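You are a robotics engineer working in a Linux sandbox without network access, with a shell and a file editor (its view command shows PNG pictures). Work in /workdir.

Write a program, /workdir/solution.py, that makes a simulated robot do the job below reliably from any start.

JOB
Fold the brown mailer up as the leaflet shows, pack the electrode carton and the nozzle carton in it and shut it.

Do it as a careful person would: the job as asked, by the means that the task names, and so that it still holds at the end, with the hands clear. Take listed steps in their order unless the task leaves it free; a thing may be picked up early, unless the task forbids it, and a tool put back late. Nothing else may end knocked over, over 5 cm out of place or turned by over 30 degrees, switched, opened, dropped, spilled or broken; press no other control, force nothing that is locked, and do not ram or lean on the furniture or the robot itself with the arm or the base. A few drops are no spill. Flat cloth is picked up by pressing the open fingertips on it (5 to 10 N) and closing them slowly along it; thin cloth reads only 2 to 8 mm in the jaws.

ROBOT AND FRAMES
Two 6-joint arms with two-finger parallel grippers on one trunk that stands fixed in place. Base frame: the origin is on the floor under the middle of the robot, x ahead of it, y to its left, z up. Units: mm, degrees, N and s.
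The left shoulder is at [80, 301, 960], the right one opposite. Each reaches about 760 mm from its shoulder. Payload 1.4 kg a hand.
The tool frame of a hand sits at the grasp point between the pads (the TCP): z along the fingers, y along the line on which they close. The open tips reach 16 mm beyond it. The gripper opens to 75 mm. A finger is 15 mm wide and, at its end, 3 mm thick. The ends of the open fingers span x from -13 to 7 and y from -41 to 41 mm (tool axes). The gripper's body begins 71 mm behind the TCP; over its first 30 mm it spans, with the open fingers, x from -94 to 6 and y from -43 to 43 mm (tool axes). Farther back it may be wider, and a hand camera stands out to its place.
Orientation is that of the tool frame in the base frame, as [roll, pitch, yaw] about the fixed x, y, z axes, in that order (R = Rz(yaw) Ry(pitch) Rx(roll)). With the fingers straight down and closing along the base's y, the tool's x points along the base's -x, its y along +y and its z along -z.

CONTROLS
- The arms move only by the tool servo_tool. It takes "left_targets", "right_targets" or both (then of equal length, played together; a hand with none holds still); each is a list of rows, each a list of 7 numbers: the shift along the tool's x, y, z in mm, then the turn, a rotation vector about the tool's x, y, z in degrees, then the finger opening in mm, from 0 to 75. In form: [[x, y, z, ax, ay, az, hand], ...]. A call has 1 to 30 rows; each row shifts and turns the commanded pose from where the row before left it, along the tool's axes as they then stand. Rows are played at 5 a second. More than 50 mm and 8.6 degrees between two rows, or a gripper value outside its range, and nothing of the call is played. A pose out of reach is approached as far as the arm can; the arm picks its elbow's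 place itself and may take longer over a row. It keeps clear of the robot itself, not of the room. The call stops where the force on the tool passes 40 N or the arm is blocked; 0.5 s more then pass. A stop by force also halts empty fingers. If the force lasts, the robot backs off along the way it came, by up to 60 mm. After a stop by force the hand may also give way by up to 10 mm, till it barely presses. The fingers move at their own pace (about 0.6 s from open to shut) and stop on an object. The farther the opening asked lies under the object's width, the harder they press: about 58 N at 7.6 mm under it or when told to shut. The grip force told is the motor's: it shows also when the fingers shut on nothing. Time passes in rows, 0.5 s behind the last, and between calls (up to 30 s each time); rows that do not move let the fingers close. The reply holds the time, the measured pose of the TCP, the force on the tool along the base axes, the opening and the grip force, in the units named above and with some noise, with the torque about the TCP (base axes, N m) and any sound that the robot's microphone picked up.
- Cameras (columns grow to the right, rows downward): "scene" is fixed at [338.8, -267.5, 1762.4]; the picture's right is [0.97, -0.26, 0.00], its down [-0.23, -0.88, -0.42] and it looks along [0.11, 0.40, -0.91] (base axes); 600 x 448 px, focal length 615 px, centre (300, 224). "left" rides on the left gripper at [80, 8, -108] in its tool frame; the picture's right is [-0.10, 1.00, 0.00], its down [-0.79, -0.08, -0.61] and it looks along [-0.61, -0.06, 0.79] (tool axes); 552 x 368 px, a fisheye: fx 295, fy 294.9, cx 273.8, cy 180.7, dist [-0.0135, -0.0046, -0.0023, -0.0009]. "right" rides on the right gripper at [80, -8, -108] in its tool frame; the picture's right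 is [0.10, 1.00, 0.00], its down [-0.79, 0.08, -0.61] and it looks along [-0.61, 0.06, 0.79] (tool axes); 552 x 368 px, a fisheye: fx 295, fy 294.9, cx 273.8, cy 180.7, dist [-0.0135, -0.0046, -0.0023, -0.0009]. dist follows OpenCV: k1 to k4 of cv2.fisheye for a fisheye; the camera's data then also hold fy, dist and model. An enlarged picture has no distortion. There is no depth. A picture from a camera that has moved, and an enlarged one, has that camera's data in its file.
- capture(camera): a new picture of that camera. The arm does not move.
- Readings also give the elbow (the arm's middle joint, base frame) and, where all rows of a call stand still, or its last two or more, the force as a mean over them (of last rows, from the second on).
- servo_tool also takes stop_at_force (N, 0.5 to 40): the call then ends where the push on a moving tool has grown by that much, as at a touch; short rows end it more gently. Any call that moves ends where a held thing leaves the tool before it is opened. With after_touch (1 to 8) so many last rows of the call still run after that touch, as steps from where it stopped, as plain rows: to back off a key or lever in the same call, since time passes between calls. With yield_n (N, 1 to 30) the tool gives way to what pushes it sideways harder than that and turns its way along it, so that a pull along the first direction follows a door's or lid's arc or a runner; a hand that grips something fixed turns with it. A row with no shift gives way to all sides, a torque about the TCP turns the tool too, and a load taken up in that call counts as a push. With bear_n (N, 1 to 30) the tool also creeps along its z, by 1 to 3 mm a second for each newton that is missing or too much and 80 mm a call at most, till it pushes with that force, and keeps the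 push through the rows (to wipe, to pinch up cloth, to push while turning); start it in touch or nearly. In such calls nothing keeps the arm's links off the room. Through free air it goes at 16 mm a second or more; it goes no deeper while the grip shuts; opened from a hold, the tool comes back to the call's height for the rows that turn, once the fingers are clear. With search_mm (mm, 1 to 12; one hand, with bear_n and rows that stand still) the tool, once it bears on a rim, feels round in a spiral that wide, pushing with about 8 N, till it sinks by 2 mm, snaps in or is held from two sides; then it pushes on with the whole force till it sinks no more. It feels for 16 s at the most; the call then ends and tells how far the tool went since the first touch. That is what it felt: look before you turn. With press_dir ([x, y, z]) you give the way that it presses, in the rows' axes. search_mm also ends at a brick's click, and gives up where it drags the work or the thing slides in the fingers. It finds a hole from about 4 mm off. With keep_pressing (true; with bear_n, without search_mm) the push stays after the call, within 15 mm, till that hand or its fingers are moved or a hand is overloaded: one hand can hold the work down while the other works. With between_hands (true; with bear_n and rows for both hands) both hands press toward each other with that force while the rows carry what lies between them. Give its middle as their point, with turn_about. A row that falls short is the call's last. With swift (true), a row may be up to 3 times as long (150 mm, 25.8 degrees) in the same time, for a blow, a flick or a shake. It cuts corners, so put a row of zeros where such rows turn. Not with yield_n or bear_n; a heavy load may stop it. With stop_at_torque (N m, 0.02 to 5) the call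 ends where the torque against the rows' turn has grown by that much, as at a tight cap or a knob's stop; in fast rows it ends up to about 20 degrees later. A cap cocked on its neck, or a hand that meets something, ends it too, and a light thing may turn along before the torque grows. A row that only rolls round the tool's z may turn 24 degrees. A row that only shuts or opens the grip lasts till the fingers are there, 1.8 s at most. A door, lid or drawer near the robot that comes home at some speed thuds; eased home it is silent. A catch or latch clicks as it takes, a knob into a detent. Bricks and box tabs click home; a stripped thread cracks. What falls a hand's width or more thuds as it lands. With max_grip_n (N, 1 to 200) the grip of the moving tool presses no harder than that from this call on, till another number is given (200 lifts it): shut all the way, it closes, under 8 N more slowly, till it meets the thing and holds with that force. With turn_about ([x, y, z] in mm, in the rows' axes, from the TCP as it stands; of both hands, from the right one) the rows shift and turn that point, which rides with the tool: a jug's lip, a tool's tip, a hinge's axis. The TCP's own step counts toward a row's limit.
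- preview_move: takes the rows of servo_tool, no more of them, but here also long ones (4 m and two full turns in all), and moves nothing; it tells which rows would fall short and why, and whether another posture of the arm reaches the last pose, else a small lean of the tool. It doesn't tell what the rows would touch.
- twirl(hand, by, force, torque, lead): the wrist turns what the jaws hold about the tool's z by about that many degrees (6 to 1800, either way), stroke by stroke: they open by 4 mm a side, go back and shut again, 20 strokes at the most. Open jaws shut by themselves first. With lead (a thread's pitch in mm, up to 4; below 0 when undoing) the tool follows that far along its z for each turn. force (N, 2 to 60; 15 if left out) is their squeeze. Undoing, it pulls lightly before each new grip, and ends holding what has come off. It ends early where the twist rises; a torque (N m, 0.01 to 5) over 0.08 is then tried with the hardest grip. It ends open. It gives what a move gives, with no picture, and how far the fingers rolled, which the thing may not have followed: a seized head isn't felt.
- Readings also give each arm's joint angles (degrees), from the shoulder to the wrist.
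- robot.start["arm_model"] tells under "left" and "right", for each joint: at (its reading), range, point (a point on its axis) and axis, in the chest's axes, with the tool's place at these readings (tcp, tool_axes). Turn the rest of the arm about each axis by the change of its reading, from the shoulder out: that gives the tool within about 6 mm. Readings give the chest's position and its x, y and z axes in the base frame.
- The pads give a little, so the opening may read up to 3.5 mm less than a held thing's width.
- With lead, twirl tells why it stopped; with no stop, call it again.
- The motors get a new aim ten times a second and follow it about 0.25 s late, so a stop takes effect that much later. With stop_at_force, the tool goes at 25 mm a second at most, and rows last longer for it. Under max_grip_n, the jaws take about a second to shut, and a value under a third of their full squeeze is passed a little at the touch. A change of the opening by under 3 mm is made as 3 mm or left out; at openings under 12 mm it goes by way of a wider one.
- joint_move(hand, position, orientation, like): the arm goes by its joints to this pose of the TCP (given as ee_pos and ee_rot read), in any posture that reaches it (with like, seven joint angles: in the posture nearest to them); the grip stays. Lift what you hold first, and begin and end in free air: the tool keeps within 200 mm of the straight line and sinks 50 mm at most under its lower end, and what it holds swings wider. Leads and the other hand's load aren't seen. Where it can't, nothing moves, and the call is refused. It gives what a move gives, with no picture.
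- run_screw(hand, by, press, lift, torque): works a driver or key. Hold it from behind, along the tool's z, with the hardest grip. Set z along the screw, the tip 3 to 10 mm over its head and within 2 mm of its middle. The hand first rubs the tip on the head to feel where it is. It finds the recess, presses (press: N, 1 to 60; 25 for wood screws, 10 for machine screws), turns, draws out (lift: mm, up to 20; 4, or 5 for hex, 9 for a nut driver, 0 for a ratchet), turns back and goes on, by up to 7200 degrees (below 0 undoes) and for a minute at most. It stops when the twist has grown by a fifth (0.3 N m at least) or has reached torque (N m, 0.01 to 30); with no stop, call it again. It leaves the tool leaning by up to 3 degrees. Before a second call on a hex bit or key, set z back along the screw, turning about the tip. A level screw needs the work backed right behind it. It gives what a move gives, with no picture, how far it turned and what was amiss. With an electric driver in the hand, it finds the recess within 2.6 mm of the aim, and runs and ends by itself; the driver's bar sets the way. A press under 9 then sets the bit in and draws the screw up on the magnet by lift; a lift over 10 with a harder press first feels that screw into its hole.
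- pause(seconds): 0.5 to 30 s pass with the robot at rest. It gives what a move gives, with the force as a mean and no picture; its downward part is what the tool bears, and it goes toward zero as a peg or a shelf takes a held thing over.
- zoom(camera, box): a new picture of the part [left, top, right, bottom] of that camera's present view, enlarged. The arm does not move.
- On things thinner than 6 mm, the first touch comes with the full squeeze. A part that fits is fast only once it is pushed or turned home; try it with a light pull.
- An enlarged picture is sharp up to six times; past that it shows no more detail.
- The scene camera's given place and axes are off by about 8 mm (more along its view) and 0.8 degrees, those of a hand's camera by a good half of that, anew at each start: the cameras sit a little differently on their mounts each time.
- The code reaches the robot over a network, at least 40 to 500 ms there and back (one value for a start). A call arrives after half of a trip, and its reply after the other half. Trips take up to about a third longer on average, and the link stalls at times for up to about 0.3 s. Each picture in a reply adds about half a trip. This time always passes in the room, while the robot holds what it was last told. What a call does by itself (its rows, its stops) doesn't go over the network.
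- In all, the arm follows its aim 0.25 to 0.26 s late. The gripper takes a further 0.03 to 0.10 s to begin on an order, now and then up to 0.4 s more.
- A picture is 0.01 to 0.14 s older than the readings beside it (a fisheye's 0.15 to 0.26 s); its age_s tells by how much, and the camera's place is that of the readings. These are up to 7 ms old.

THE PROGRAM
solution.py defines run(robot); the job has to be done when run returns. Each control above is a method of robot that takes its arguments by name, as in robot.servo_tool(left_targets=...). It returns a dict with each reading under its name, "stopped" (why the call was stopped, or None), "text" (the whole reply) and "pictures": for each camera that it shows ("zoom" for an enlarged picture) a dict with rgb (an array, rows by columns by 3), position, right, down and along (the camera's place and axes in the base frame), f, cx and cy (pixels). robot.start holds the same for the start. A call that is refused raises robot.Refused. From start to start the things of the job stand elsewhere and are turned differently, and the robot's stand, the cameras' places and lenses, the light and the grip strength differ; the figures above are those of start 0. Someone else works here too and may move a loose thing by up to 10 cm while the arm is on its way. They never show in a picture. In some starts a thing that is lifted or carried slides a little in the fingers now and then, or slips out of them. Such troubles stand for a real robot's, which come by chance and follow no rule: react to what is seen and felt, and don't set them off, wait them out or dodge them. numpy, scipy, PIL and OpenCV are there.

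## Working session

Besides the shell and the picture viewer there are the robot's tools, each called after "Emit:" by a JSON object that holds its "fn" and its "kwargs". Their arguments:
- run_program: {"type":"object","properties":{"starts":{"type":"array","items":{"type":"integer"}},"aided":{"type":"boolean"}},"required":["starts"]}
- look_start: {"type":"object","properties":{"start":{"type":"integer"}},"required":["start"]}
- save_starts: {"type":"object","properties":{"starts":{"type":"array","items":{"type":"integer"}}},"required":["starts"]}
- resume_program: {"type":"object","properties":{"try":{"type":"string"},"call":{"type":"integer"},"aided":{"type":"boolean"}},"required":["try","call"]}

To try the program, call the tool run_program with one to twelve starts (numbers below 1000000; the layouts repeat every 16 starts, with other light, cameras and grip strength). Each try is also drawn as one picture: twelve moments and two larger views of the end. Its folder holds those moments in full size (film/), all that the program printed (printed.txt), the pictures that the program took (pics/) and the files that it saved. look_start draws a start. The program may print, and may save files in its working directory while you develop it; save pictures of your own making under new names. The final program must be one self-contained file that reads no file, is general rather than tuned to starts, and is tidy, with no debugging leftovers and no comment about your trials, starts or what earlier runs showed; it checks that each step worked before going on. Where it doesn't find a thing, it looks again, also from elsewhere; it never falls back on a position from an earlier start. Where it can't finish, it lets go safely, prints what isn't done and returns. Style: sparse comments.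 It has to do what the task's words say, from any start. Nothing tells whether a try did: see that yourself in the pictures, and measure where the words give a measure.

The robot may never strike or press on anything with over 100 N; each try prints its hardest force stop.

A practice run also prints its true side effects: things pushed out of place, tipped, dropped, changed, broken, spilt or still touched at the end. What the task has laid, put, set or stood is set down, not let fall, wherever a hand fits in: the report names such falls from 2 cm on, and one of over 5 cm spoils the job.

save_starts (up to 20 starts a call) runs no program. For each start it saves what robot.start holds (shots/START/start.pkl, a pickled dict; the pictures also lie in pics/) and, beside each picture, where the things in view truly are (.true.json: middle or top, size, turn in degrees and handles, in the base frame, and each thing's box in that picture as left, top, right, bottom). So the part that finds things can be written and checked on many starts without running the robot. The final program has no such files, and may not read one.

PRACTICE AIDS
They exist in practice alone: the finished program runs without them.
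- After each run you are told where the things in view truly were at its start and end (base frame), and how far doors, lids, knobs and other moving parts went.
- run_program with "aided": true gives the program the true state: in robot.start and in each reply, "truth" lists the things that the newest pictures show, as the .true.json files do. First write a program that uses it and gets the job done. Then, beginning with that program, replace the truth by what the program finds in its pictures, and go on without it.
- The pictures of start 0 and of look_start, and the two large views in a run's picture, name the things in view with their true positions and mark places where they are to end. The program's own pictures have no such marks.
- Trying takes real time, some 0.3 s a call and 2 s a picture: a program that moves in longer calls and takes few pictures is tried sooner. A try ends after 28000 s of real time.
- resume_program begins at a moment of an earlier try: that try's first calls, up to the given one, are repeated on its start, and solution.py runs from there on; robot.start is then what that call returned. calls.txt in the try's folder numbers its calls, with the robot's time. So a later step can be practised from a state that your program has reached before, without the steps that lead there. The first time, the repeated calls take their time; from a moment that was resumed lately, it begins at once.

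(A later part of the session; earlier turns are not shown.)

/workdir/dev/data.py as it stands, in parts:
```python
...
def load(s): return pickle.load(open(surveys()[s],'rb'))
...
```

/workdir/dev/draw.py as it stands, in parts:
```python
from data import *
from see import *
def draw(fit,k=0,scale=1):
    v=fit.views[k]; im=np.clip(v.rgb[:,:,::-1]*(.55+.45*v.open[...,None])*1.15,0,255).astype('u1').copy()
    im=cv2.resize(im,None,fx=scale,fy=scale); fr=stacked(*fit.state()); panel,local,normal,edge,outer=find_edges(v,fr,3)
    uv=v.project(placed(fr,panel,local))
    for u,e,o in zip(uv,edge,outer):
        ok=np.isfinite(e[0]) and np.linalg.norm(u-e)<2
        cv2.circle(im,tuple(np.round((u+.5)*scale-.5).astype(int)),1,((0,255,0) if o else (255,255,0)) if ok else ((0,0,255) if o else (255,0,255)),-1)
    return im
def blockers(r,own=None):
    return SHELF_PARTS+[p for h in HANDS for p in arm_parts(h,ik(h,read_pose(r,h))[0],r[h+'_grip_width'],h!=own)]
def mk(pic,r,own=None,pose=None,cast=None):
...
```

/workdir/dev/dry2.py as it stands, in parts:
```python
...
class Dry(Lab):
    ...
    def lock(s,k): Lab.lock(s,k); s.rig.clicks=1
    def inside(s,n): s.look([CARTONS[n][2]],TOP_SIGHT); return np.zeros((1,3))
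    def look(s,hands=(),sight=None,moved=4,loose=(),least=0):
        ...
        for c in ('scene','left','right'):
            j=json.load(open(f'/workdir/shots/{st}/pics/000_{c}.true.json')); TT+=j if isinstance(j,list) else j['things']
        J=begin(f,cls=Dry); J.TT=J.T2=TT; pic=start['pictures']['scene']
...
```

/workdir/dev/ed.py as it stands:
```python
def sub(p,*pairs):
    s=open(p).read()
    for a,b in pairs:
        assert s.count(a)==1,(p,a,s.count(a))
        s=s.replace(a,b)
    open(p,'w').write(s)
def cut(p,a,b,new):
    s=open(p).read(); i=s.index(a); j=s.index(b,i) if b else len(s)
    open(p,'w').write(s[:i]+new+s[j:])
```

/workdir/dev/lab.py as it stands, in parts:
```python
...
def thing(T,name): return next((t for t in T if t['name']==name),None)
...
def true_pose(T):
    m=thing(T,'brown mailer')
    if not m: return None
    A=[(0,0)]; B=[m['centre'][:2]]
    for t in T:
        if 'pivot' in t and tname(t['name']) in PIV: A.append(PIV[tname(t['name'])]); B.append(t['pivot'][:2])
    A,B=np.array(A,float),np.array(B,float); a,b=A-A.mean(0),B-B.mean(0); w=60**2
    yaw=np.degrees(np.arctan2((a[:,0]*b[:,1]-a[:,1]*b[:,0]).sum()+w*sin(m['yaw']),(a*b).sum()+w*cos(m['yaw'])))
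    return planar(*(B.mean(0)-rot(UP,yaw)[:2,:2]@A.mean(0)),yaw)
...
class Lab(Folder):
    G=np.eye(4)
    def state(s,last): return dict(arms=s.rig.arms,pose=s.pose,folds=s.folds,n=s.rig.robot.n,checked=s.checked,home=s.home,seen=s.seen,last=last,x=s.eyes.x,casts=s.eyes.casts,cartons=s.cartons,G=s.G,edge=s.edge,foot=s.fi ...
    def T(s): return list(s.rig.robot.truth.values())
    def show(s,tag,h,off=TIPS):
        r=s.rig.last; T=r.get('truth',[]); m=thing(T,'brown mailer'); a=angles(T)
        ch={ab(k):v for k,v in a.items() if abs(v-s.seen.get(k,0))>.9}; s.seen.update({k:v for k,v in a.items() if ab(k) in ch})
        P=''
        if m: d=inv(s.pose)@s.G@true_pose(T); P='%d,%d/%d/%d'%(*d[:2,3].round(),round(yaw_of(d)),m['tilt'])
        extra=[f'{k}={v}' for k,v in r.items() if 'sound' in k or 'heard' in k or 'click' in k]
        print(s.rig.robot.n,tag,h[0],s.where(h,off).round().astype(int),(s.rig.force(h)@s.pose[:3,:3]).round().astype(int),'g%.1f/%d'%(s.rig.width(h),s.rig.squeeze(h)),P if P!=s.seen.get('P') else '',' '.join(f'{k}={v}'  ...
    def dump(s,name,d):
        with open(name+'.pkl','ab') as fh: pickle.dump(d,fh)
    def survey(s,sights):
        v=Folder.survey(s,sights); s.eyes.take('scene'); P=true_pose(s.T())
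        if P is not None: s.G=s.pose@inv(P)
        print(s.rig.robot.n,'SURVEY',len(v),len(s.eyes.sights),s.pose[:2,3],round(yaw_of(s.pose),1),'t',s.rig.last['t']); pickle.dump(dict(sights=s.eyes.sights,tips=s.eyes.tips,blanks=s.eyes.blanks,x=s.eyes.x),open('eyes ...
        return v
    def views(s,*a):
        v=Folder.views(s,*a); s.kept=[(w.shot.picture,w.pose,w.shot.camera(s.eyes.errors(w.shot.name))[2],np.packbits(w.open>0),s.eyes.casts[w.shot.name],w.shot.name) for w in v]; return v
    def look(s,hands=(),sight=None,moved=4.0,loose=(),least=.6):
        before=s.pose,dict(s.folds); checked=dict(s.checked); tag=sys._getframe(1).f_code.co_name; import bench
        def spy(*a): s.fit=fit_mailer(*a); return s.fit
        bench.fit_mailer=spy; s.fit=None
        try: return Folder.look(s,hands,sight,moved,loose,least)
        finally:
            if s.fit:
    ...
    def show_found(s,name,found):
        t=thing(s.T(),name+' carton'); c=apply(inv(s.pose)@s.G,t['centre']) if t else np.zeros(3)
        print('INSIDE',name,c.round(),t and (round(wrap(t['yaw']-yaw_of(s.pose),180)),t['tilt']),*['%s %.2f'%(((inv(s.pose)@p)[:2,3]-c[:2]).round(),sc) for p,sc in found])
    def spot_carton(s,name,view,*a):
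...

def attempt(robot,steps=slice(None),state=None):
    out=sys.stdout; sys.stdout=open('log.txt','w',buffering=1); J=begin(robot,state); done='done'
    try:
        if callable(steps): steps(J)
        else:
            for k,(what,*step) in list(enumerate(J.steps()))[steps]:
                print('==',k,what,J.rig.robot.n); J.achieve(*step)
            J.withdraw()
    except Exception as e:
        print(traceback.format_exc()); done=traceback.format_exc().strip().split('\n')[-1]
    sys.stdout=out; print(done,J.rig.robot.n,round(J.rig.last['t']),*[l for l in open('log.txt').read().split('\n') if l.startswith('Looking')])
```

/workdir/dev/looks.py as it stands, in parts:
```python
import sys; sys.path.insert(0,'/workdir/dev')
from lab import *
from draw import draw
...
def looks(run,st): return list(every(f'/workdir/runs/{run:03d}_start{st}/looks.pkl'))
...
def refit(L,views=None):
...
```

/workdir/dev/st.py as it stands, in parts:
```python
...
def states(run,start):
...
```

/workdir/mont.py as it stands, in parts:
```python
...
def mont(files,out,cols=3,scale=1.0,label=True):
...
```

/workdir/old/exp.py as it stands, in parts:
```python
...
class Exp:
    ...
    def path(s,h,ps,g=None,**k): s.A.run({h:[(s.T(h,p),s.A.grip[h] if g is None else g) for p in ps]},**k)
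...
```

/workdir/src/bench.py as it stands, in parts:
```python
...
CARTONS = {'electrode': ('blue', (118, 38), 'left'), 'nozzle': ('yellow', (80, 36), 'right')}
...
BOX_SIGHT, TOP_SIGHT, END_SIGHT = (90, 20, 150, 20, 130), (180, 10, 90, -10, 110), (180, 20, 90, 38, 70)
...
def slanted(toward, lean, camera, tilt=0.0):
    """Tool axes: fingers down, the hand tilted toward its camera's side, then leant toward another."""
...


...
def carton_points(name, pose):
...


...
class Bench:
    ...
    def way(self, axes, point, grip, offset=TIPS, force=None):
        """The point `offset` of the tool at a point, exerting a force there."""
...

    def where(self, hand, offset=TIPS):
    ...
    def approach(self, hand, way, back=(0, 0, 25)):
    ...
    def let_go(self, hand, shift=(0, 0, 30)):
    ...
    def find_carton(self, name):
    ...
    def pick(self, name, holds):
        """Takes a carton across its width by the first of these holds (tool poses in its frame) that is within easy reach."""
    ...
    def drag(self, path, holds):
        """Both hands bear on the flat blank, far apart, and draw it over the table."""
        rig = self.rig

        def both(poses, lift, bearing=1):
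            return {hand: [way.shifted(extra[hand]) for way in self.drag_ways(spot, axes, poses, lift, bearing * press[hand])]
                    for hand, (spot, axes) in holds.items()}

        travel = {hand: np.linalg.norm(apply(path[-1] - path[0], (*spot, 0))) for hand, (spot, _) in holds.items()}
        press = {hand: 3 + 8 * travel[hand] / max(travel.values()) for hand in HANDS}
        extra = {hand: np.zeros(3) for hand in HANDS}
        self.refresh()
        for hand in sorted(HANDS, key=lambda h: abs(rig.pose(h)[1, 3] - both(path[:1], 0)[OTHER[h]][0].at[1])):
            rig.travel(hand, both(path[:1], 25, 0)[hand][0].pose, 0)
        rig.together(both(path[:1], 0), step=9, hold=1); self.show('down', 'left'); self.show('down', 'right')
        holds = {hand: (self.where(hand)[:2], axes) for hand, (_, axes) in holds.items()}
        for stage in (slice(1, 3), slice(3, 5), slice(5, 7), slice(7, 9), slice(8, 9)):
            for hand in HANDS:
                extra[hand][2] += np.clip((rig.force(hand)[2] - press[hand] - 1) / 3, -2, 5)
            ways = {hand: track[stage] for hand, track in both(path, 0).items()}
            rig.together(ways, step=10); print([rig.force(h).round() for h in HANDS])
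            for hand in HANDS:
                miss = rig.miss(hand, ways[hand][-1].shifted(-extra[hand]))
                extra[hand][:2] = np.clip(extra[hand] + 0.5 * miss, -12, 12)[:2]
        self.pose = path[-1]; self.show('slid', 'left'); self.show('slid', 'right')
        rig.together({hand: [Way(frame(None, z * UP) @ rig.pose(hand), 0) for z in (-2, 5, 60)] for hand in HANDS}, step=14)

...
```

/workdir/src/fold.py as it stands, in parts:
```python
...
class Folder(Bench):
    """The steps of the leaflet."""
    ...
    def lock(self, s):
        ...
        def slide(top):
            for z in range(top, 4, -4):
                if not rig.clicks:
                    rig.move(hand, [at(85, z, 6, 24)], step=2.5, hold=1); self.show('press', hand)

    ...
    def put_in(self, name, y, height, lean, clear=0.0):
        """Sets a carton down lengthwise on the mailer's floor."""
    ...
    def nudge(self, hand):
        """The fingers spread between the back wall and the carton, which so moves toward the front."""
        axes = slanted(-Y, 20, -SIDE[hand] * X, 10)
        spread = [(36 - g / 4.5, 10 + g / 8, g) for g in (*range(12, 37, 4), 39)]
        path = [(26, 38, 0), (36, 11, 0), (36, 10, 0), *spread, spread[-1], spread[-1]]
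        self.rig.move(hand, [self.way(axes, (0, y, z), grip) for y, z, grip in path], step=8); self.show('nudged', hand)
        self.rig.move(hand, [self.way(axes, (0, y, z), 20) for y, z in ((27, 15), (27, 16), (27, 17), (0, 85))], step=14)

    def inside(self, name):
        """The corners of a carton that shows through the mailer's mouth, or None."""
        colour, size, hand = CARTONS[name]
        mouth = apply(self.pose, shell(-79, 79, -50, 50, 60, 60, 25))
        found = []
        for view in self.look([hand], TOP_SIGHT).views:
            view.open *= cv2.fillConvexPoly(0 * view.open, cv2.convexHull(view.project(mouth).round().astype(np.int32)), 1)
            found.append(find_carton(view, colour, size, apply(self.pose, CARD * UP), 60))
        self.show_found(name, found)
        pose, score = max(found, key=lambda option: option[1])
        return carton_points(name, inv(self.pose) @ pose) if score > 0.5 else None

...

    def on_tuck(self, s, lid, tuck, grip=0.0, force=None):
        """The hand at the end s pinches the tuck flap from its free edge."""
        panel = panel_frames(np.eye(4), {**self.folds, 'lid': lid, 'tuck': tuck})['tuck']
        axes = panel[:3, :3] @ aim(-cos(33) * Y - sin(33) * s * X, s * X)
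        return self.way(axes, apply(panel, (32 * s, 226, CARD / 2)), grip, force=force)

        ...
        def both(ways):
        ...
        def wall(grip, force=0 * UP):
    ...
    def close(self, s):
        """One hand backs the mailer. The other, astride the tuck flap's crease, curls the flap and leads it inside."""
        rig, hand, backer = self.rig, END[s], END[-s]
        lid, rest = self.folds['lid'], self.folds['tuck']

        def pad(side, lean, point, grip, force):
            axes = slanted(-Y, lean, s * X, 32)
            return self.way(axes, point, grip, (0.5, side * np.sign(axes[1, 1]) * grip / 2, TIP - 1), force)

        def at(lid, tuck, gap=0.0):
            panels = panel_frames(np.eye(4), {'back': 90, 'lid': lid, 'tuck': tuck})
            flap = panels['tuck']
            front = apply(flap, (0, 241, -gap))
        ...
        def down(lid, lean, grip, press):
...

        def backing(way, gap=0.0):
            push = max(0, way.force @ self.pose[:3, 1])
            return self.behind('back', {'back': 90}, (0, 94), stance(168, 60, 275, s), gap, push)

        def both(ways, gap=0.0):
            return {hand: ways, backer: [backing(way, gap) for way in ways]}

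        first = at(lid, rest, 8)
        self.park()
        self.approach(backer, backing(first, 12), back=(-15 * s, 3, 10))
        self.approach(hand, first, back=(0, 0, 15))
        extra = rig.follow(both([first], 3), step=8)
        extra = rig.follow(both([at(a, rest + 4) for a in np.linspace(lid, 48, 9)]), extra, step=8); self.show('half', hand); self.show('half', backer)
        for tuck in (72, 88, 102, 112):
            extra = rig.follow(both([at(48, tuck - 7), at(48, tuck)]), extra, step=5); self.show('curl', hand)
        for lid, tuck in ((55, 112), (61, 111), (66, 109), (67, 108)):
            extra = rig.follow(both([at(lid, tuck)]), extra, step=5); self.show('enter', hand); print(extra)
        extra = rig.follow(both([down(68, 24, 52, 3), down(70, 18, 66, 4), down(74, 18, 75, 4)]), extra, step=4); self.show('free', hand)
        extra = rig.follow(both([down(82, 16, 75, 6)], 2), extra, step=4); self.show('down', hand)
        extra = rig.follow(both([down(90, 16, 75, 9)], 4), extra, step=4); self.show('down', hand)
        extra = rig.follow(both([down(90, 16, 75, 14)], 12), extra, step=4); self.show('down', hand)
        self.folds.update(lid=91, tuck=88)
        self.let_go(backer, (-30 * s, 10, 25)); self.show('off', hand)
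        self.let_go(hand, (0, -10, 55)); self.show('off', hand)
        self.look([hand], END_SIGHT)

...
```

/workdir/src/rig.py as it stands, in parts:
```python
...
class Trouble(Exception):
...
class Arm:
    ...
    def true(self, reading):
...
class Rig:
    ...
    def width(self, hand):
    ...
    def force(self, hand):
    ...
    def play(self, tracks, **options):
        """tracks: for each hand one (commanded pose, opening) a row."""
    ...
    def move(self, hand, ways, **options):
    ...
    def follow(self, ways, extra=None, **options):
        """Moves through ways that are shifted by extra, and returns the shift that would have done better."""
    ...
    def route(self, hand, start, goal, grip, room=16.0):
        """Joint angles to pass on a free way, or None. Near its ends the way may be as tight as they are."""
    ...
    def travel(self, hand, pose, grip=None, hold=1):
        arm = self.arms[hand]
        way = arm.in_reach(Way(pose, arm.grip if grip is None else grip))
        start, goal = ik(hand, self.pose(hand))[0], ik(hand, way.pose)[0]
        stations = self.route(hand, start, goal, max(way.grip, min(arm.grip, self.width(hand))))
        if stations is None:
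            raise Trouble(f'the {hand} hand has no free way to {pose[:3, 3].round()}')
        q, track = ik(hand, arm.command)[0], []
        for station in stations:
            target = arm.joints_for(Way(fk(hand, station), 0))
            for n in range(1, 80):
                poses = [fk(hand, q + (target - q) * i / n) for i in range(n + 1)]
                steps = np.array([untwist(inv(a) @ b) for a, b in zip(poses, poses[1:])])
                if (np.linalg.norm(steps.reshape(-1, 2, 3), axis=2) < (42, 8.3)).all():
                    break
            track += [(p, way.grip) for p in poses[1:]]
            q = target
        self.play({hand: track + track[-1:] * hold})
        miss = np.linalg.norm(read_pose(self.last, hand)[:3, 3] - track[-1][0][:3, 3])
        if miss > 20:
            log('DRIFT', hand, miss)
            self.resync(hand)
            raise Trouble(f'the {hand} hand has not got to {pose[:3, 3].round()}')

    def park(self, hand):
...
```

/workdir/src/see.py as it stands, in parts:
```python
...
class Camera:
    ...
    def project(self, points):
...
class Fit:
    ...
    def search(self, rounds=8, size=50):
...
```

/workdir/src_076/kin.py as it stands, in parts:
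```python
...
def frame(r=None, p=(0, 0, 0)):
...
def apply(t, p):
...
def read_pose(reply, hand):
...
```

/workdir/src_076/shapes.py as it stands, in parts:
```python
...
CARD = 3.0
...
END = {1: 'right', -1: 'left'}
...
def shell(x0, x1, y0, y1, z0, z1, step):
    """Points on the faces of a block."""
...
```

```bash
cd /workdir; awk '$1>=172 && $1<=196' runs/079_start48/log.txt | cut -c1-170; echo; awk '$1>=271 && $1<=282' runs/079_start48/log.txt | cut -c1-170; echo; sed -n '/== 18/,$p' runs/079_start50/log.txt | cut -c1-170; sed -n '/== 18/,$p' runs/079_start48/log.txt | tail -9| cut -c1-170
```

```text
177 pinch l [-26 -49  38] [0 0 0] g2.7/29 2,-2/1/1 front=99.0
178 carried l [-43  61  42] [-3  2  0] g2.7/30 4,37/-86/3 front=96.8
180 set l [-26 -50  39] [-1 -1  0] g29.6/0 1,-3/1/0 front=93.5
185 LOOK recentre 2 sup 0.91/688 err 0.4,-0.1/-0.2 t 361
187 hold l [-47 -17  -2] [-3 -4 29] g0.0/43 3,41/-7/0 front=97.2
188 hold l [-45 -16   1] [-4 -5 25] g0.0/44 3,42/-7/0 
191 top r [57 37 17] [ 0 -1  1] g0.0/41 2,51/-2/0 front=92.6
192 off r [108  22  14] [0 0 0] g0.0/41  
195 LOOK ear 2 sup 0.16/75 err 8.1,-34.6/6.3 front=92(+7) Rbe=-40(+26) t 382

271 LOOK raise_edge 2 sup 0.78/340 err 0.1,0.4/-0.2 Linner=1(+4) Ltop=12(-8) Louter=1 t 546
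273 in l [-196  -11    3] [-2  2 -1] g0.0/44  Ltop=13.7 Louter=2.5
275 rolled l [-69  -8  32] [0 1 4] g39.0/0  Linner=44.1 Ltop=90.7 Louter=90.3 Lfe=89.9 Lbe=91.6
276 deep l [-76  -5  13] [-1  0  2] g27.9/0 -1,0/0/0 Linner=67.5 Louter=89.3 Ltop=92.2 Lbe=89.3 back=84.1
277 pinch l [-86  -4  15] [ 1  2 -3] g8.7/27 0,0/0/0 Linner=111.1 Ltop=68.9
278 press l [-90 -11   6] [-1 -2 26] g8.7/27 -1,0/0/0 Linner=109.5 Ltop=70.6
279 press l [-90 -11   4] [-2 -3 33] g8.7/28  Linner=102.8 Ltop=77.5

== 18 shutting the lid 393
398 half r [ -3 -25 118] [0 1 1] g58.8/0 0,0/0/0 back=91.3 tuck=56.9 lid=49.3
398 half l [ 0 58 43] [-1  3 -1] g0.0/45  
399 curl r [ -1 -23 109] [-2  1  2] g56.2/0  tuck=69.3 lid=51.7
400 curl r [  0 -22 105] [ 0 -1  2] g50.0/1  tuck=84.0 lid=53.2
401 curl r [  0 -20 102] [ 0 -4  2] g44.4/1  tuck=98.8
402 curl r [  0 -16 102] [-2 -2  3] g40.7/1 0,1/0/0 tuck=111.5
403 enter r [  0 -18  93] [-1 -2  3] g37.7/1 0,2/0/0 tuck=115.1 lid=57.9
{'right': array([1.4, 0.6, 2.9]), 'left': array([4.5, 0.5, 3.3])}
404 enter r [  1 -21  87] [-1 -2  2] g37.7/1  tuck=116.2 lid=61.9
{'right': array([-1.1,  1.3,  1.8]), 'left': array([5. , 0.6, 4. ])}
405 enter r [  0 -23  82] [-1 -1  2] g37.7/1  lid=65.6
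{'right': array([-3.9,  1.4, -0. ]), 'left': array([5.4, 0.9, 4.3])}
406 enter r [  0 -24  79] [ 0 -2  4] g38.1/2 1,1/0/0 lid=67.4
{'right': array([-6.7,  1.6, -0.7]), 'left': array([5.9, 1.1, 4.6])}
407 free r [  0 -50  69] [0 1 3] g74.7/1 1,-1/0/0 tuck=101.9 lid=73.4
408 down r [  1 -54  61] [ 2 -3  8] g74.7/0  tuck=96.9 lid=81.6
409 down r [  0 -47  56] [ 7 -6 22] g74.7/0  tuck=89.2 back=84.6 lid=88.6
410 down r [  1 -48  50] [ 8 -6 25] g74.7/2 1,-1/-1/0 tuck=88.1 back=83.6 lid=89.6
411 off r [  1 -48  50] [ 8 -5 25] g74.7/1 0,-1/-1/0 
412 off r [  1 -59 103] [ 0  0 -2] g74.7/0  tuck=94.4 back=89.0 lid=83.9
417 LOOK close 2 sup 0.88/610 err -0.3,0.0/0.7 lid=84 tuck=94(-3) t 940
427 enter r [  0 -26  78] [ 0 -3  2] g37.8/0  tuck=112.3 lid=71.5
{'right': array([0. , 4.3, 2.9]), 'left': array([10. , -0.4,  2.7])}
428 free r [  0 -45  72] [0 3 3] g75.0/0  tuck=103.3
429 down r [  0 -53  60] [1 1 2] g75.0/0 0,-2/0/0 tuck=95.8 lid=83.2
430 down r [  1 -55  51] [ 1 -2 11] g75.0/0  tuck=88.0 lid=91.5
431 down r [  2 -56  50] [ 3 -2 15] g75.0/0  
432 off r [  2 -56  50] [ 3 -3 15] g75.0/0  
433 off r [  4 -66 102] [ 1  1 -1] g75.0/0  
438 LOOK close 2 sup 0.84/563 err 1.7,-0.6/-0.0 lid=92(-4) tuck=88 t 940
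```

```bash
cd /workdir; python3 - <<'E'
import sys; sys.path.insert(0,'/workdir/dev')
from looks import *
ims=[]
for run,st,k in ((79,48,-1),(79,50,-1),(79,50,-3-1)):
    L=looks(run,st)[k]; f=refit(L)
    ims+=[cv2.resize(i,(552,368),interpolation=cv2.INTER_AREA) for i in (draw(f,k) for k in range(len(f.views)))]
mont(ims[0::2]+ims[1::2],'/workdir/v/m.png',3)
E
```

```text
(no output)
```

View /workdir/v/m.png

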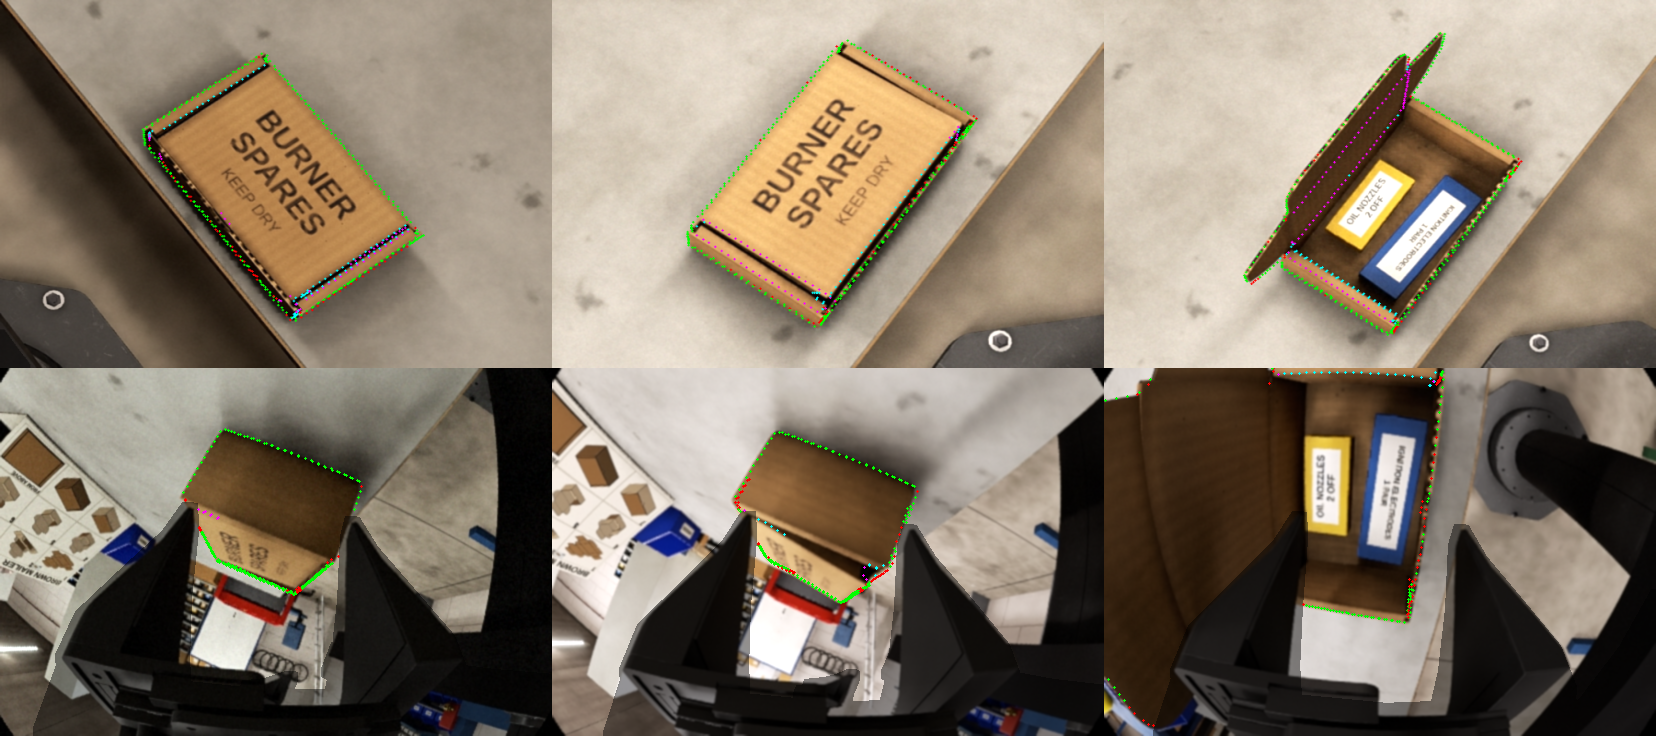

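```bash
cd /workdir; grep -A32 "SPOT electrode" runs/078_start33/log.txt | grep -E "nudged|put|open|up |in |LOOK|CARTON" | cut -c1-120; for r in 079_start48 079_start50 076_start32 076_start28; do echo $r; grep -E " nudged| put |INSIDE|CARTON" runs/$r/log.txt | tail -5| cut -c1-100; done; for r in runs/07[69]*; do echo $r $(awk '/== ears|== 8 /{f=1} f&&/ hold /{print; n++; if(n>0) exit}' $r/log.txt); done;  python3 - <<'E'
import sys; sys.path.insert(0,'/workdir/dev')
from st import *
S=states(79,48)
for n in (185,186,187):
    d=S[n]; r=d['last']; P=d['pose']; T=d['arms']['left'].true(read_pose(r,'left')); tp=true_pose(r['truth']) if r.get('truth') else None
    print(n,apply(inv(P)@T,TIPS),None if tp is None else (inv(P)@d['G']@tp)[:2,3])
E
sed -n '/^ *18[67]/p' runs/079_start48/calls.txt | cut -c1-200
```

```text
284 in l [-1  1 33] [-1 -3 -1] g37.8/25  
285 put l [-2  1 12] [ 0 -1  2] g37.8/24  back=89.0
286 open l [ 1  4 13] [-2 -2  1] g42.6/0 0,1/0/0 
287 up l [-4 -1 41] [ 1  1 -1] g0.0/40  
288 nudged l [-1 30 19] [ 1  2 -1] g39.5/0 2,6/1/0 lid=-1.4
293 LOOK fill sup 0.81/598 err -0.5,-1.9/0.7 Rtop=82(-4) t 610
300 in r [ 1 23 43] [0 0 0] g35.6/24 1,2/-1/0 
301 put r [ 0 24 25] [-1  0  0] g35.6/24  
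302 open r [ 0 25 25] [ 1 -1  1] g40.6/0 0,0/0/0 
303 up r [ 5 17 52] [-2  2 -1] g0.0/33  
308 LOOK fill sup 0.89/690 err -0.4,-0.8/0.4 Rinner=98(+8) Rbe=89(-4) t 644
CARTON electrode [ -0.8 -23.9  11. ] -1 0
CARTON nozzle [ 2.2 26.1 11. ] 1 0
320 open l [-33  46 180] [0 0 0] g34.2/0 2,2/0/0 lid=3.7
326 LOOK shut sup 0.88/732 err -0.3,-1.6/0.2 Rwing=88 lid=4 tuck=1 Ltop=82(-4) t 689
079_start48
338 put l [-3 -1 16] [ 2  0 14] g37.6/22  
341 nudged l [-2 24 13] [ 1  2 -1] g39.0/0 -1,-2/0/0 lid=-1.9
INSIDE electrode [  3. -20.  11.] (1, 0) [0. 0.] 0.74 [0. 2.] 0.80
356 put r [-1 22 23] [0 1 0] g35.7/22  
INSIDE nozzle [-4. 28. 11.] (1, 0) [0. 0.] 0.91 [ 2. -2.] 0.86
079_start50
317 put l [-2  0 12] [-3 -2  3] g37.7/24  
320 nudged l [ 0 27 13] [ 0  1 -1] g39.2/0 3,4/0/0 front=89.2
INSIDE electrode [ -1. -25.  11.] (-3, 0) [1. 1.] 0.82 [-1.  1.] 0.83
335 put r [ 2 24 23] [-1  0  0] g35.5/21  
INSIDE nozzle [-1. 27. 11.] (0, 0) [-1. -1.] 0.88 [-3. -3.] 0.86
076_start32
305 put l [-2  0 13] [-1 -2  6] g37.8/22  
308 nudged l [ 1 32 13] [ 1  2 -1] g38.6/0 0,4/0/0 front=89.2 lid=-2.0
322 put r [ 0 25 25] [ 0 -1  0] g35.5/22  
CARTON electrode [  2.  -19.1  11. ] 3 0
CARTON nozzle [-1.6 28.8 11. ] -2 0
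076_start28
283 put l [-2  0 14] [2 0 9] g37.6/22  
286 nudged l [-1 27 14] [ 0  1 -1] g39.0/0 2,2/-1/0 
300 put r [ 0 24 24] [0 0 0] g35.7/21  
CARTON electrode [  6.6 -22.5  11. ] 3 0
CARTON nozzle [-1.8 25.3 11. ] -3 0
runs/076_start28 180 hold l [-44 -13 -1] [-3 -4 29] g0.0/40 0,0/0/0
runs/076_start32 205 hold l [-44 -9 -1] [-4 -3 27] g0.0/42 0,0/0/0
runs/076_start33 168 hold l [-46 -13 -1] [-4 -5 28] g0.0/37 0,1/0/0
runs/076_start37 195 hold l [-45 -11 -1] [-3 -4 30] g0.0/39 -1,-1/1/0
runs/076_start40 164 hold l [-46 -12 -1] [-4 -3 28] g0.0/43 -1,0/0/0
runs/076_start41 145 hold l [-45 -12 0] [-3 -3 28] g0.0/39 0,0/0/0
runs/079_start48 187 hold l [-47 -17 -2] [-3 -4 29] g0.0/43 3,41/-7/0 front=97.2
runs/079_start50 211 hold l [-45 -11 -2] [-4 -4 29] g0.0/41 1,1/0/0
185 [-114.2  -61.7  129. ] [ 1.  -2.8]
186 [-39.5  -9.6  28.3] [ 1.6 31.3]
187 [-46.9 -17.4  -2.5] [ 3.4 41.1]
186 363.7 s servo_tool
187 365.7 s servo_tool
```

```bash
cd /workdir; for r in runs/079_start50 runs/079_start48 runs/078* runs/077*; do echo $r; grep -E " (pinch|press|again) [lr] \[ *-?(7|8|9)[0-9] " $r/log.txt | cut -c1-110; done
```

```text
runs/079_start50
267 pinch l [-84  -2  14] [ 0  1 -4] g8.9/26 0,0/0/0 Linner=111.5 Ltop=68.5
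268 press l [-90  -7   5] [ 0 -2 26] g8.9/28  Linner=104.3 Ltop=76.0
269 press l [-90  -8   2] [-2 -3 30] g8.9/27  Linner=96.8 Ltop=83.7 front=86.9 back=86.2 heard=click
296 pinch r [84 -4 14] [-1  2  0] g8.5/32  Rinner=110.9 Rtop=69.2
297 press r [ 90 -10   5] [ 0 -2 27] g8.9/32  Rinner=107.0 Rtop=73.3
298 press r [ 90 -10   3] [ 1 -4 32] g8.9/32  Rinner=100.2 Rtop=80.2 heard=click
runs/079_start48
277 pinch l [-86  -4  15] [ 1  2 -3] g8.7/27 0,0/0/0 Linner=111.1 Ltop=68.9
278 press l [-90 -11   6] [-1 -2 26] g8.7/27 -1,0/0/0 Linner=109.5 Ltop=70.6
279 press l [-90 -11   4] [-2 -3 33] g8.7/28  Linner=102.8 Ltop=77.5
318 pinch r [84 -4 14] [-1  2 -2] g8.7/21 -1,-1/0/0 Router=90.0 Rinner=110.2 Rtop=69.9
319 press r [ 90 -10   6] [ 0 -2 26] g8.9/21 0,-1/0/0 Rinner=99.3 Rtop=81.1 heard=click
runs/078_start33
223 pinch l [-85  -3  17] [ 1  0 -2] g9.0/18  Linner=111.4 Ltop=68.6
224 press l [-88  -8   9] [-1 -1 23] g9.0/19  Linner=109.7 Ltop=70.3
225 press l [-88  -8   5] [-1  0 22] g9.0/19  Linner=108.7 Ltop=71.4
226 press l [-89  -8   1] [ 1 -2 24] g9.0/18  Linner=107.5 Ltop=72.7
227 again l [-86  -6  37] [ 1  2 -4] g8.7/21  Ltop=63.8 Linner=115.9
228 press l [-90 -11  29] [-1 -4 26] g9.0/22 0,1/0/0 Ltop=70.6 Linner=109.5
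229 press l [-90 -12  25] [-2 -1 27] g9.0/23  Ltop=72.3 Linner=107.8
230 press l [-90 -11  21] [-1 -3 27] g9.0/23  Linner=106.8 Ltop=73.4
231 press l [-90 -11  18] [-1 -4 28] g9.0/23  Linner=105.2 Ltop=75.0
232 press l [-90 -10  14] [-1 -3 28] g9.0/24  Linner=103.6 Ltop=76.7
233 press l [-90 -10  10] [-2 -2 27] g9.0/23  Linner=101.9 Ltop=78.5
234 press l [-90 -10   5] [-1 -2 27] g9.0/23  Linner=100.3 Ltop=80.1 back=82.2 heard=click
266 pinch r [84 -1 16] [ 1 -1 -4] g8.7/24  Rinner=111.0 Rtop=69.0
267 press r [90 -6  7] [ 0 -3 25] g9.0/25  Rinner=99.4 Rtop=81.0 heard=click
runs/077_start33
223 pinch l [-86  -3  16] [2 2 0] g9.0/10 0,0/0/0 Linner=111.4 Ltop=68.6 back=81.4
224 press l [-85  -5  12] [-1  0 14] g9.0/10  
225 press l [-87  -6   8] [ 1  0 14] g9.0/11  Linner=110.3 Ltop=69.8
226 press l [-87  -7   4] [ 2  2 14] g9.0/11  
229 pinch l [-85  -5  17] [-1  0  0] g8.7/19  Linner=113.1 Ltop=66.9
230 press l [-87  -7  10] [-1 -3 24] g9.0/20  Linner=111.3 Ltop=68.7
231 press l [-90  -9   5] [ 0 -1 25] g9.0/20  Linner=109.2 Ltop=70.9
232 press l [-90 -11   1] [ 0  1 24] g9.0/20  Linner=107.1 Ltop=73.2
235 pinch l [-86  -5  16] [0 1 0] g8.7/35  Linner=113.0 Ltop=67.0
236 press l [-90 -12   6] [-2 -3 32] g8.7/35  Linner=112.0 Ltop=68.0
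237 press l [-88  -5  13] [-1 -2 18] g8.7/35  Linner=110.7 Ltop=69.4
```

```bash
cd /workdir; python3 - <<'E'
import sys; sys.path.insert(0,'dev')
from ed import *
sub('src/rig.py',('''        start, goal = ik(hand, self.pose(hand))[0], ik(hand, way.pose)[0]
        stations = self.route(hand, start, goal, max(way.grip, min(arm.grip, self.width(hand))))
''','''        if way.grip < arm.grip - 10:
            self.play({hand: [(arm.command, way.grip)]})
        start, goal = ik(hand, self.pose(hand))[0], ik(hand, way.pose)[0]
        stations = self.route(hand, start, goal, max(way.grip, arm.grip))
'''))
p='src/fold.py'
sub(p,('''                if not rig.clicks:
                    rig.move(hand, [at(85, z, 6, 24)]''','''                if not rig.clicks and self.where(hand)[2] > 4.6 and rig.force(hand)[2] < 32:
                    rig.move(hand, [at(85, z, 6, 24)]'''),
("for g in (*range(12, 37, 4), 39)]","for g in range(12, 37, 4)]"),
('''        self.rig.move(hand, [self.way(axes, (0, y, z), grip) for y, z, grip in path], step=8)''','''        if self.where(hand)[2] > 60:
            self.approach(hand, self.way(axes, (0, 10, 55), 0))
        self.rig.move(hand, [self.way(axes, (0, y, z), grip) for y, z, grip in path], step=8)'''))
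cut(p,'    def inside(self','    def on_tuck','''    def shove(self, out, near):
        """Astride a wall, the fingers slide down it and spread, which moves a carton off that wall."""
        s = int(out[0] or np.sign(near[0]))
        spot, thick, camera = ((84 * s, np.clip(near[1], -20, -5)), 9, -Y) if out[0] else ((22 * s, -51.5), 3, s * X)

        def at(z, gap):
            return self.way(slanted(out, 0, camera, 22), (*spot, z), thick + gap)

        self.park()
        self.approach(END[s], at(45, 20), back=(0, 0, 30))
        self.rig.move(END[s], [at(45, 20), at(40, 0)], hold=2, max_grip_n=4); self.show('astride', END[s])
        self.rig.move(END[s], [at(11, 0)], step=6, hold=1); self.show('wedge', END[s])
        self.rig.move(END[s], [at(11, gap) for gap in (9, 12, 16)], hold=2, max_grip_n=200); self.show('shoved', END[s])
        self.rig.move(END[s], [at(11, 10), at(85, 10)])

    def contents(self, hand):
        """The cartons that show through the mailer's mouth: points on each, and how sure their places are."""
        views, found = self.look([hand], TOP_SIGHT).views, {}
        mouth = apply(self.pose, shell(-79, 79, -50, 50, 60, 60, 25))
        for view in views:
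            view.open *= cv2.fillConvexPoly(0 * view.open, cv2.convexHull(view.project(mouth).round().astype(np.int32)), 1)
        for name, (colour, size, _) in CARTONS.items():
            pose, score = max((find_carton(view, colour, size, apply(self.pose, CARD * UP), 60) for view in views), key=lambda f: f[1])
            self.show_found(name, [(pose, score)])
            if score > 0.3:
                found[name] = carton_points(name, inv(self.pose) @ pose), score
        return found

    def pack(self, name):
        """Puts a carton in, clear of where the next one, the wings and the tuck flap come down."""
        hand = CARTONS[name][2]
        if name in self.cartons or name not in self.contents(hand):
            self.park()
            if name == 'electrode':
                self.put_in(name, 3, 6, 11)
                self.nudge(hand)
            else:
                self.put_in(name, 26, 9, 16, 8)
                self.let_go(hand, (0, -25, 60))
        for _ in range(3):
            found = self.contents(hand)
            if name not in found:
                raise Trouble(f'the {name} carton is not in the mailer')
            points = np.concatenate([np.zeros((1, 3))] + [points for points, score in found.values() if score > 0.6])
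            out, limit = max(((-Y, 44), (X, 69), (-X, 69)), key=lambda wall: (points @ wall[0]).max() - wall[1])
            if (points @ out).max() > limit:
                self.shove(out, points[(points @ out).argmax()])
            elif name == 'electrode' and points[:, 1].max() > 7:
                self.nudge(hand)
            else:
                return

''')
cut(p,'        first = at(lid, rest, 8)\n',"        extra = rig.follow(both([down(82",'''        entered = lid > 65
        first = down(lid - 8, 16, 75, 0) if entered else at(lid, rest, 8)
        self.park()
        self.approach(backer, backing(first, 12), back=(-15 * s, 3, 10))
        self.approach(hand, first, back=(0, 0, 15))
        extra = rig.follow(both([first], 3), step=8)
        if not entered:
            extra = rig.follow(both([at(a, rest + 4) for a in np.linspace(lid, 48, 9)]), extra, step=8); self.show('half', hand); self.show('half', backer)
            for tuck in (72, 88, 102, 112):
                if tuck > rest + 7:
                    extra = rig.follow(both([at(48, tuck - 7), at(48, tuck)]), extra, step=5); self.show('curl', hand)
            for angles in ((55, 112), (61, 111), (66, 109), (67, 108)):
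                extra = rig.follow(both([at(*angles)]), extra, step=5); self.show('enter', hand)
            extra = rig.follow(both([down(68, 24, 52, 3), down(70, 18, 66, 4), down(74, 18, 75, 4)]), extra, step=4); self.show('free', hand)
''')
sub(p,("        lid, rest = self.folds['lid'], self.folds['tuck']\n","        lid, rest = self.folds['lid'], min(self.folds['tuck'], 85)\n"))
sub('dev/dry2.py',("    def inside(s,n): s.look([CARTONS[n][2]],TOP_SIGHT); return np.zeros((1,3))","""    def contents(s,h):
        s.look([h],TOP_SIGHT); s.k=getattr(s,'k',0)+1
        return {n:(np.array([[(0,9,0),(20,-46,0),(-20,-46,0),(72,-20,0),(-72,-10,0),(0,0,0)][s.k-1]],float),1) for n in CARTONS}"""))
sub('dev/lab.py',("        print('INSIDE'","        if found[0][1]>.3 or abs(c[0])<80 and t: print('INSIDE'"))
sub('src/bench.py',("; print([rig.force(h).round() for h in HANDS])",""))
E
python3 dev/dry2.py 1 | cut -c1-300
```

```text
== start 1 edge 261 foot 696.0
laying the mailer out 140 drag {'table': -7} drag {'table': -7}
the right front ear 348 park {'limit': 4}
the left side wall 493 lock {'other': 11}
the right side wall 598 lock {'other': 11}
the left wing and the tuck flap 912 approach {'limit': 3} bend_tuck {'other': 9}
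cpu 38
```

```bash
cd /workdir; python3 - <<'E'
import sys; sys.path.insert(0,'dev')
from ed import *
sub('dev/lab.py',("s.seen['P']=P\n","""s.seen['P']=P
        key=sys._getframe(1).f_code.co_name+':'+tag
        if key in s.abort: s.abort.remove(key); raise Trouble('ABORT '+key)
        if 'drop:'+tag in s.abort and key.startswith('put_in'): s.abort.remove('drop:'+tag); s.rig.move(h,[Way(s.rig.pose(h),60)],hold=3)
    def put_in(s,name,y,*a):
        if name=='electrode' and 'x' in s.abort:
            s.abort.remove('x'); pick=s.pick
            def off(n,holds):
                p,h=pick(n,[h@frame(None,(13,0,0)) for h in holds]); return p@frame(None,(13,0,0)),h
            s.pick=off; Folder.put_in(s,name,y,*a); del s.pick
        else: Folder.put_in(s,name,y,*a)
    def nudge(s,h):
        if 'nonudge' in s.abort: s.abort.remove('nonudge'); return s.let_go(h,(0,-10,60))
        if 'far' not in s.abort: return Folder.nudge(s,h)
        s.abort.remove('far'); way=s.way; s.way=lambda ax,p,g,*a,**k: way(ax,np.add(p,(0,-3*(g>30),0)),g+7*(g>30),*a,**k); Folder.nudge(s,h); del s.way
"""),("    G=np.eye(4)","    G=np.eye(4); abort=[]"),
("def attempt(robot,steps=slice(None),state=None):","def attempt(robot,steps=slice(None),state=None,abort={}):"),
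("done='done'\n","done='done'\n    J.abort=list(abort.get(start_number(robot),())); print('ABORTS',J.abort)\n"),
("def attempt(","def start_number(robot):\n    import re; m=re.search(r'start(\\d+)',os.getcwd()); return int(m.group(1)) if m else os.getcwd()\ndef attempt("))
E
grep -rn "getcwd" runs/0[0-7]*/printed.txt | head -2; python3 - <<'E'
import pickle
for s in (1,3): d=pickle.load(open(f'/workdir/shots/{s}/start.pkl','rb')); print(list(d), d['left_ee_pos'])
E
ls runs/079_start48; ls -la runs/079_start48/log.txt
```

```text
['stopped', 'text', 't', 'left_ee_pos', 'left_ee_rot', 'left_ft_force', 'left_wrist_torque', 'left_grip_width', 'left_grasp_force', 'left_joint angles', 'left_elbow', 'right_ee_pos', 'right_ee_rot', 'right_ft_force', 'right_wrist_torque', 'right_grip_width', 'right_grasp_force', 'right_joint angles', 'right_elbow', 'chest position', 'chest axes', 'pictures', 'arm_model'] [278.5, 434.1, 980.2]
['stopped', 'text', 't', 'left_ee_pos', 'left_ee_rot', 'left_ft_force', 'left_wrist_torque', 'left_grip_width', 'left_grasp_force', 'left_joint angles', 'left_elbow', 'right_ee_pos', 'right_ee_rot', 'right_ft_force', 'right_wrist_torque', 'right_grip_width', 'right_grasp_force', 'right_joint angles', 'right_elbow', 'chest position', 'chest axes', 'pictures', 'arm_model'] [382.0, 251.0, 951.8]
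calls.txt
eyes.pkl
film
film.png
first.pkl
log.txt
looks.pkl
pics
printed.txt
solution.py
states.pkl
-rw-r--r-- 1 agent agent 14705 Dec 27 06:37 runs/079_start48/log.txt
```

```bash
cd /workdir; ls shots | tr '\n' ' '; python3 - <<'E'
import sys; sys.path.insert(0,'dev')
from ed import *
cut('dev/lab.py','def start_number','def attempt','''def start_number(robot):
    return min(range(16),key=lambda k: np.linalg.norm(np.subtract(pickle.load(open(f'/workdir/shots/{k}/start.pkl','rb'))['pictures']['scene']['position'],robot.start['pictures']['scene']['position'])))
''')
from lab import *
for st in (48,50):
    class R: start={'pictures':pickle.load(open(f'/workdir/runs/079_start{st}/first.pkl','rb'))}
    print(st,start_number(R),R.start['pictures']['scene']['position'])
print([np.round(pickle.load(open(f'/workdir/shots/{k}/start.pkl','rb'))['pictures']['scene']['position']).tolist() for k in range(16)])
E
```

```text
0 1 10 11 12 13 14 15 2 3 4 5 6 7 8 9 48 14 [ 206.4  -98.2 1773.4]
50 4 [ 329.7  217.4 1756.5]
[[339.0, -268.0, 1762.0], [124.0, 54.0, 1824.0], [326.0, -42.0, 1894.0], [320.0, -17.0, 1849.0], [337.0, 215.0, 1854.0], [188.0, 220.0, 1825.0], [80.0, -306.0, 2029.0], [312.0, 24.0, 1878.0], [167.0, 124.0, 1864.0], [213.0, 248.0, 1802.0], [226.0, 374.0, 1783.0], [160.0, -202.0, 1804.0], [240.0, 320.0, 1729.0], [118.0, 11.0, 1788.0], [240.0, -10.0, 1743.0], [250.0, -780.0, 1343.0]]
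```

```bash
cd /workdir; python3 - <<'E'
import sys,json; sys.path.insert(0,'dev')
from ed import *
M={}
for st in range(16):
    TT=[]
    for c in ('scene','left','right'):
        j=json.load(open(f'/workdir/shots/{st}/pics/000_{c}.true.json')); TT+=j if isinstance(j,list) else j['things']
    M[st]=[round(v) for v in next(t for t in TT if t['name']=='brown mailer')['centre'][:2]]
print(M)
cut('dev/lab.py','def start_number','def attempt',f'''def start_number(robot):
    M={M}; m=thing(robot.start.get('truth',[]),'brown mailer')
    return m and min(M,key=lambda k: np.hypot(*np.subtract(M[k],m['centre'][:2])))
''')
E
cat > solution.py <<'E'
import sys; sys.path.insert(0,'/workdir/dev')
from lab import *
AB={1:['roll:rolled','far'],3:['back_wall:half','x'],4:['push_wall:top','close:half'],5:['carry:carried','wing:60'],6:['front_wall:in','bend_tuck:bend'],7:['lock:pinch','drop:over'],8:['ear:top','nonudge','close:free']}
def run(robot): attempt(robot,abort=AB)
E
```

```text
{0: [453, 150], 1: [435, -82], 2: [494, 38], 3: [460, 28], 4: [472, 30], 5: [306, 29], 6: [417, -25], 7: [483, 33], 8: [318, 148], 9: [399, -125], 10: [491, 46], 11: [367, -92], 12: [420, 16], 13: [407, 25], 14: [374, 60], 15: [372, -27]}
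```

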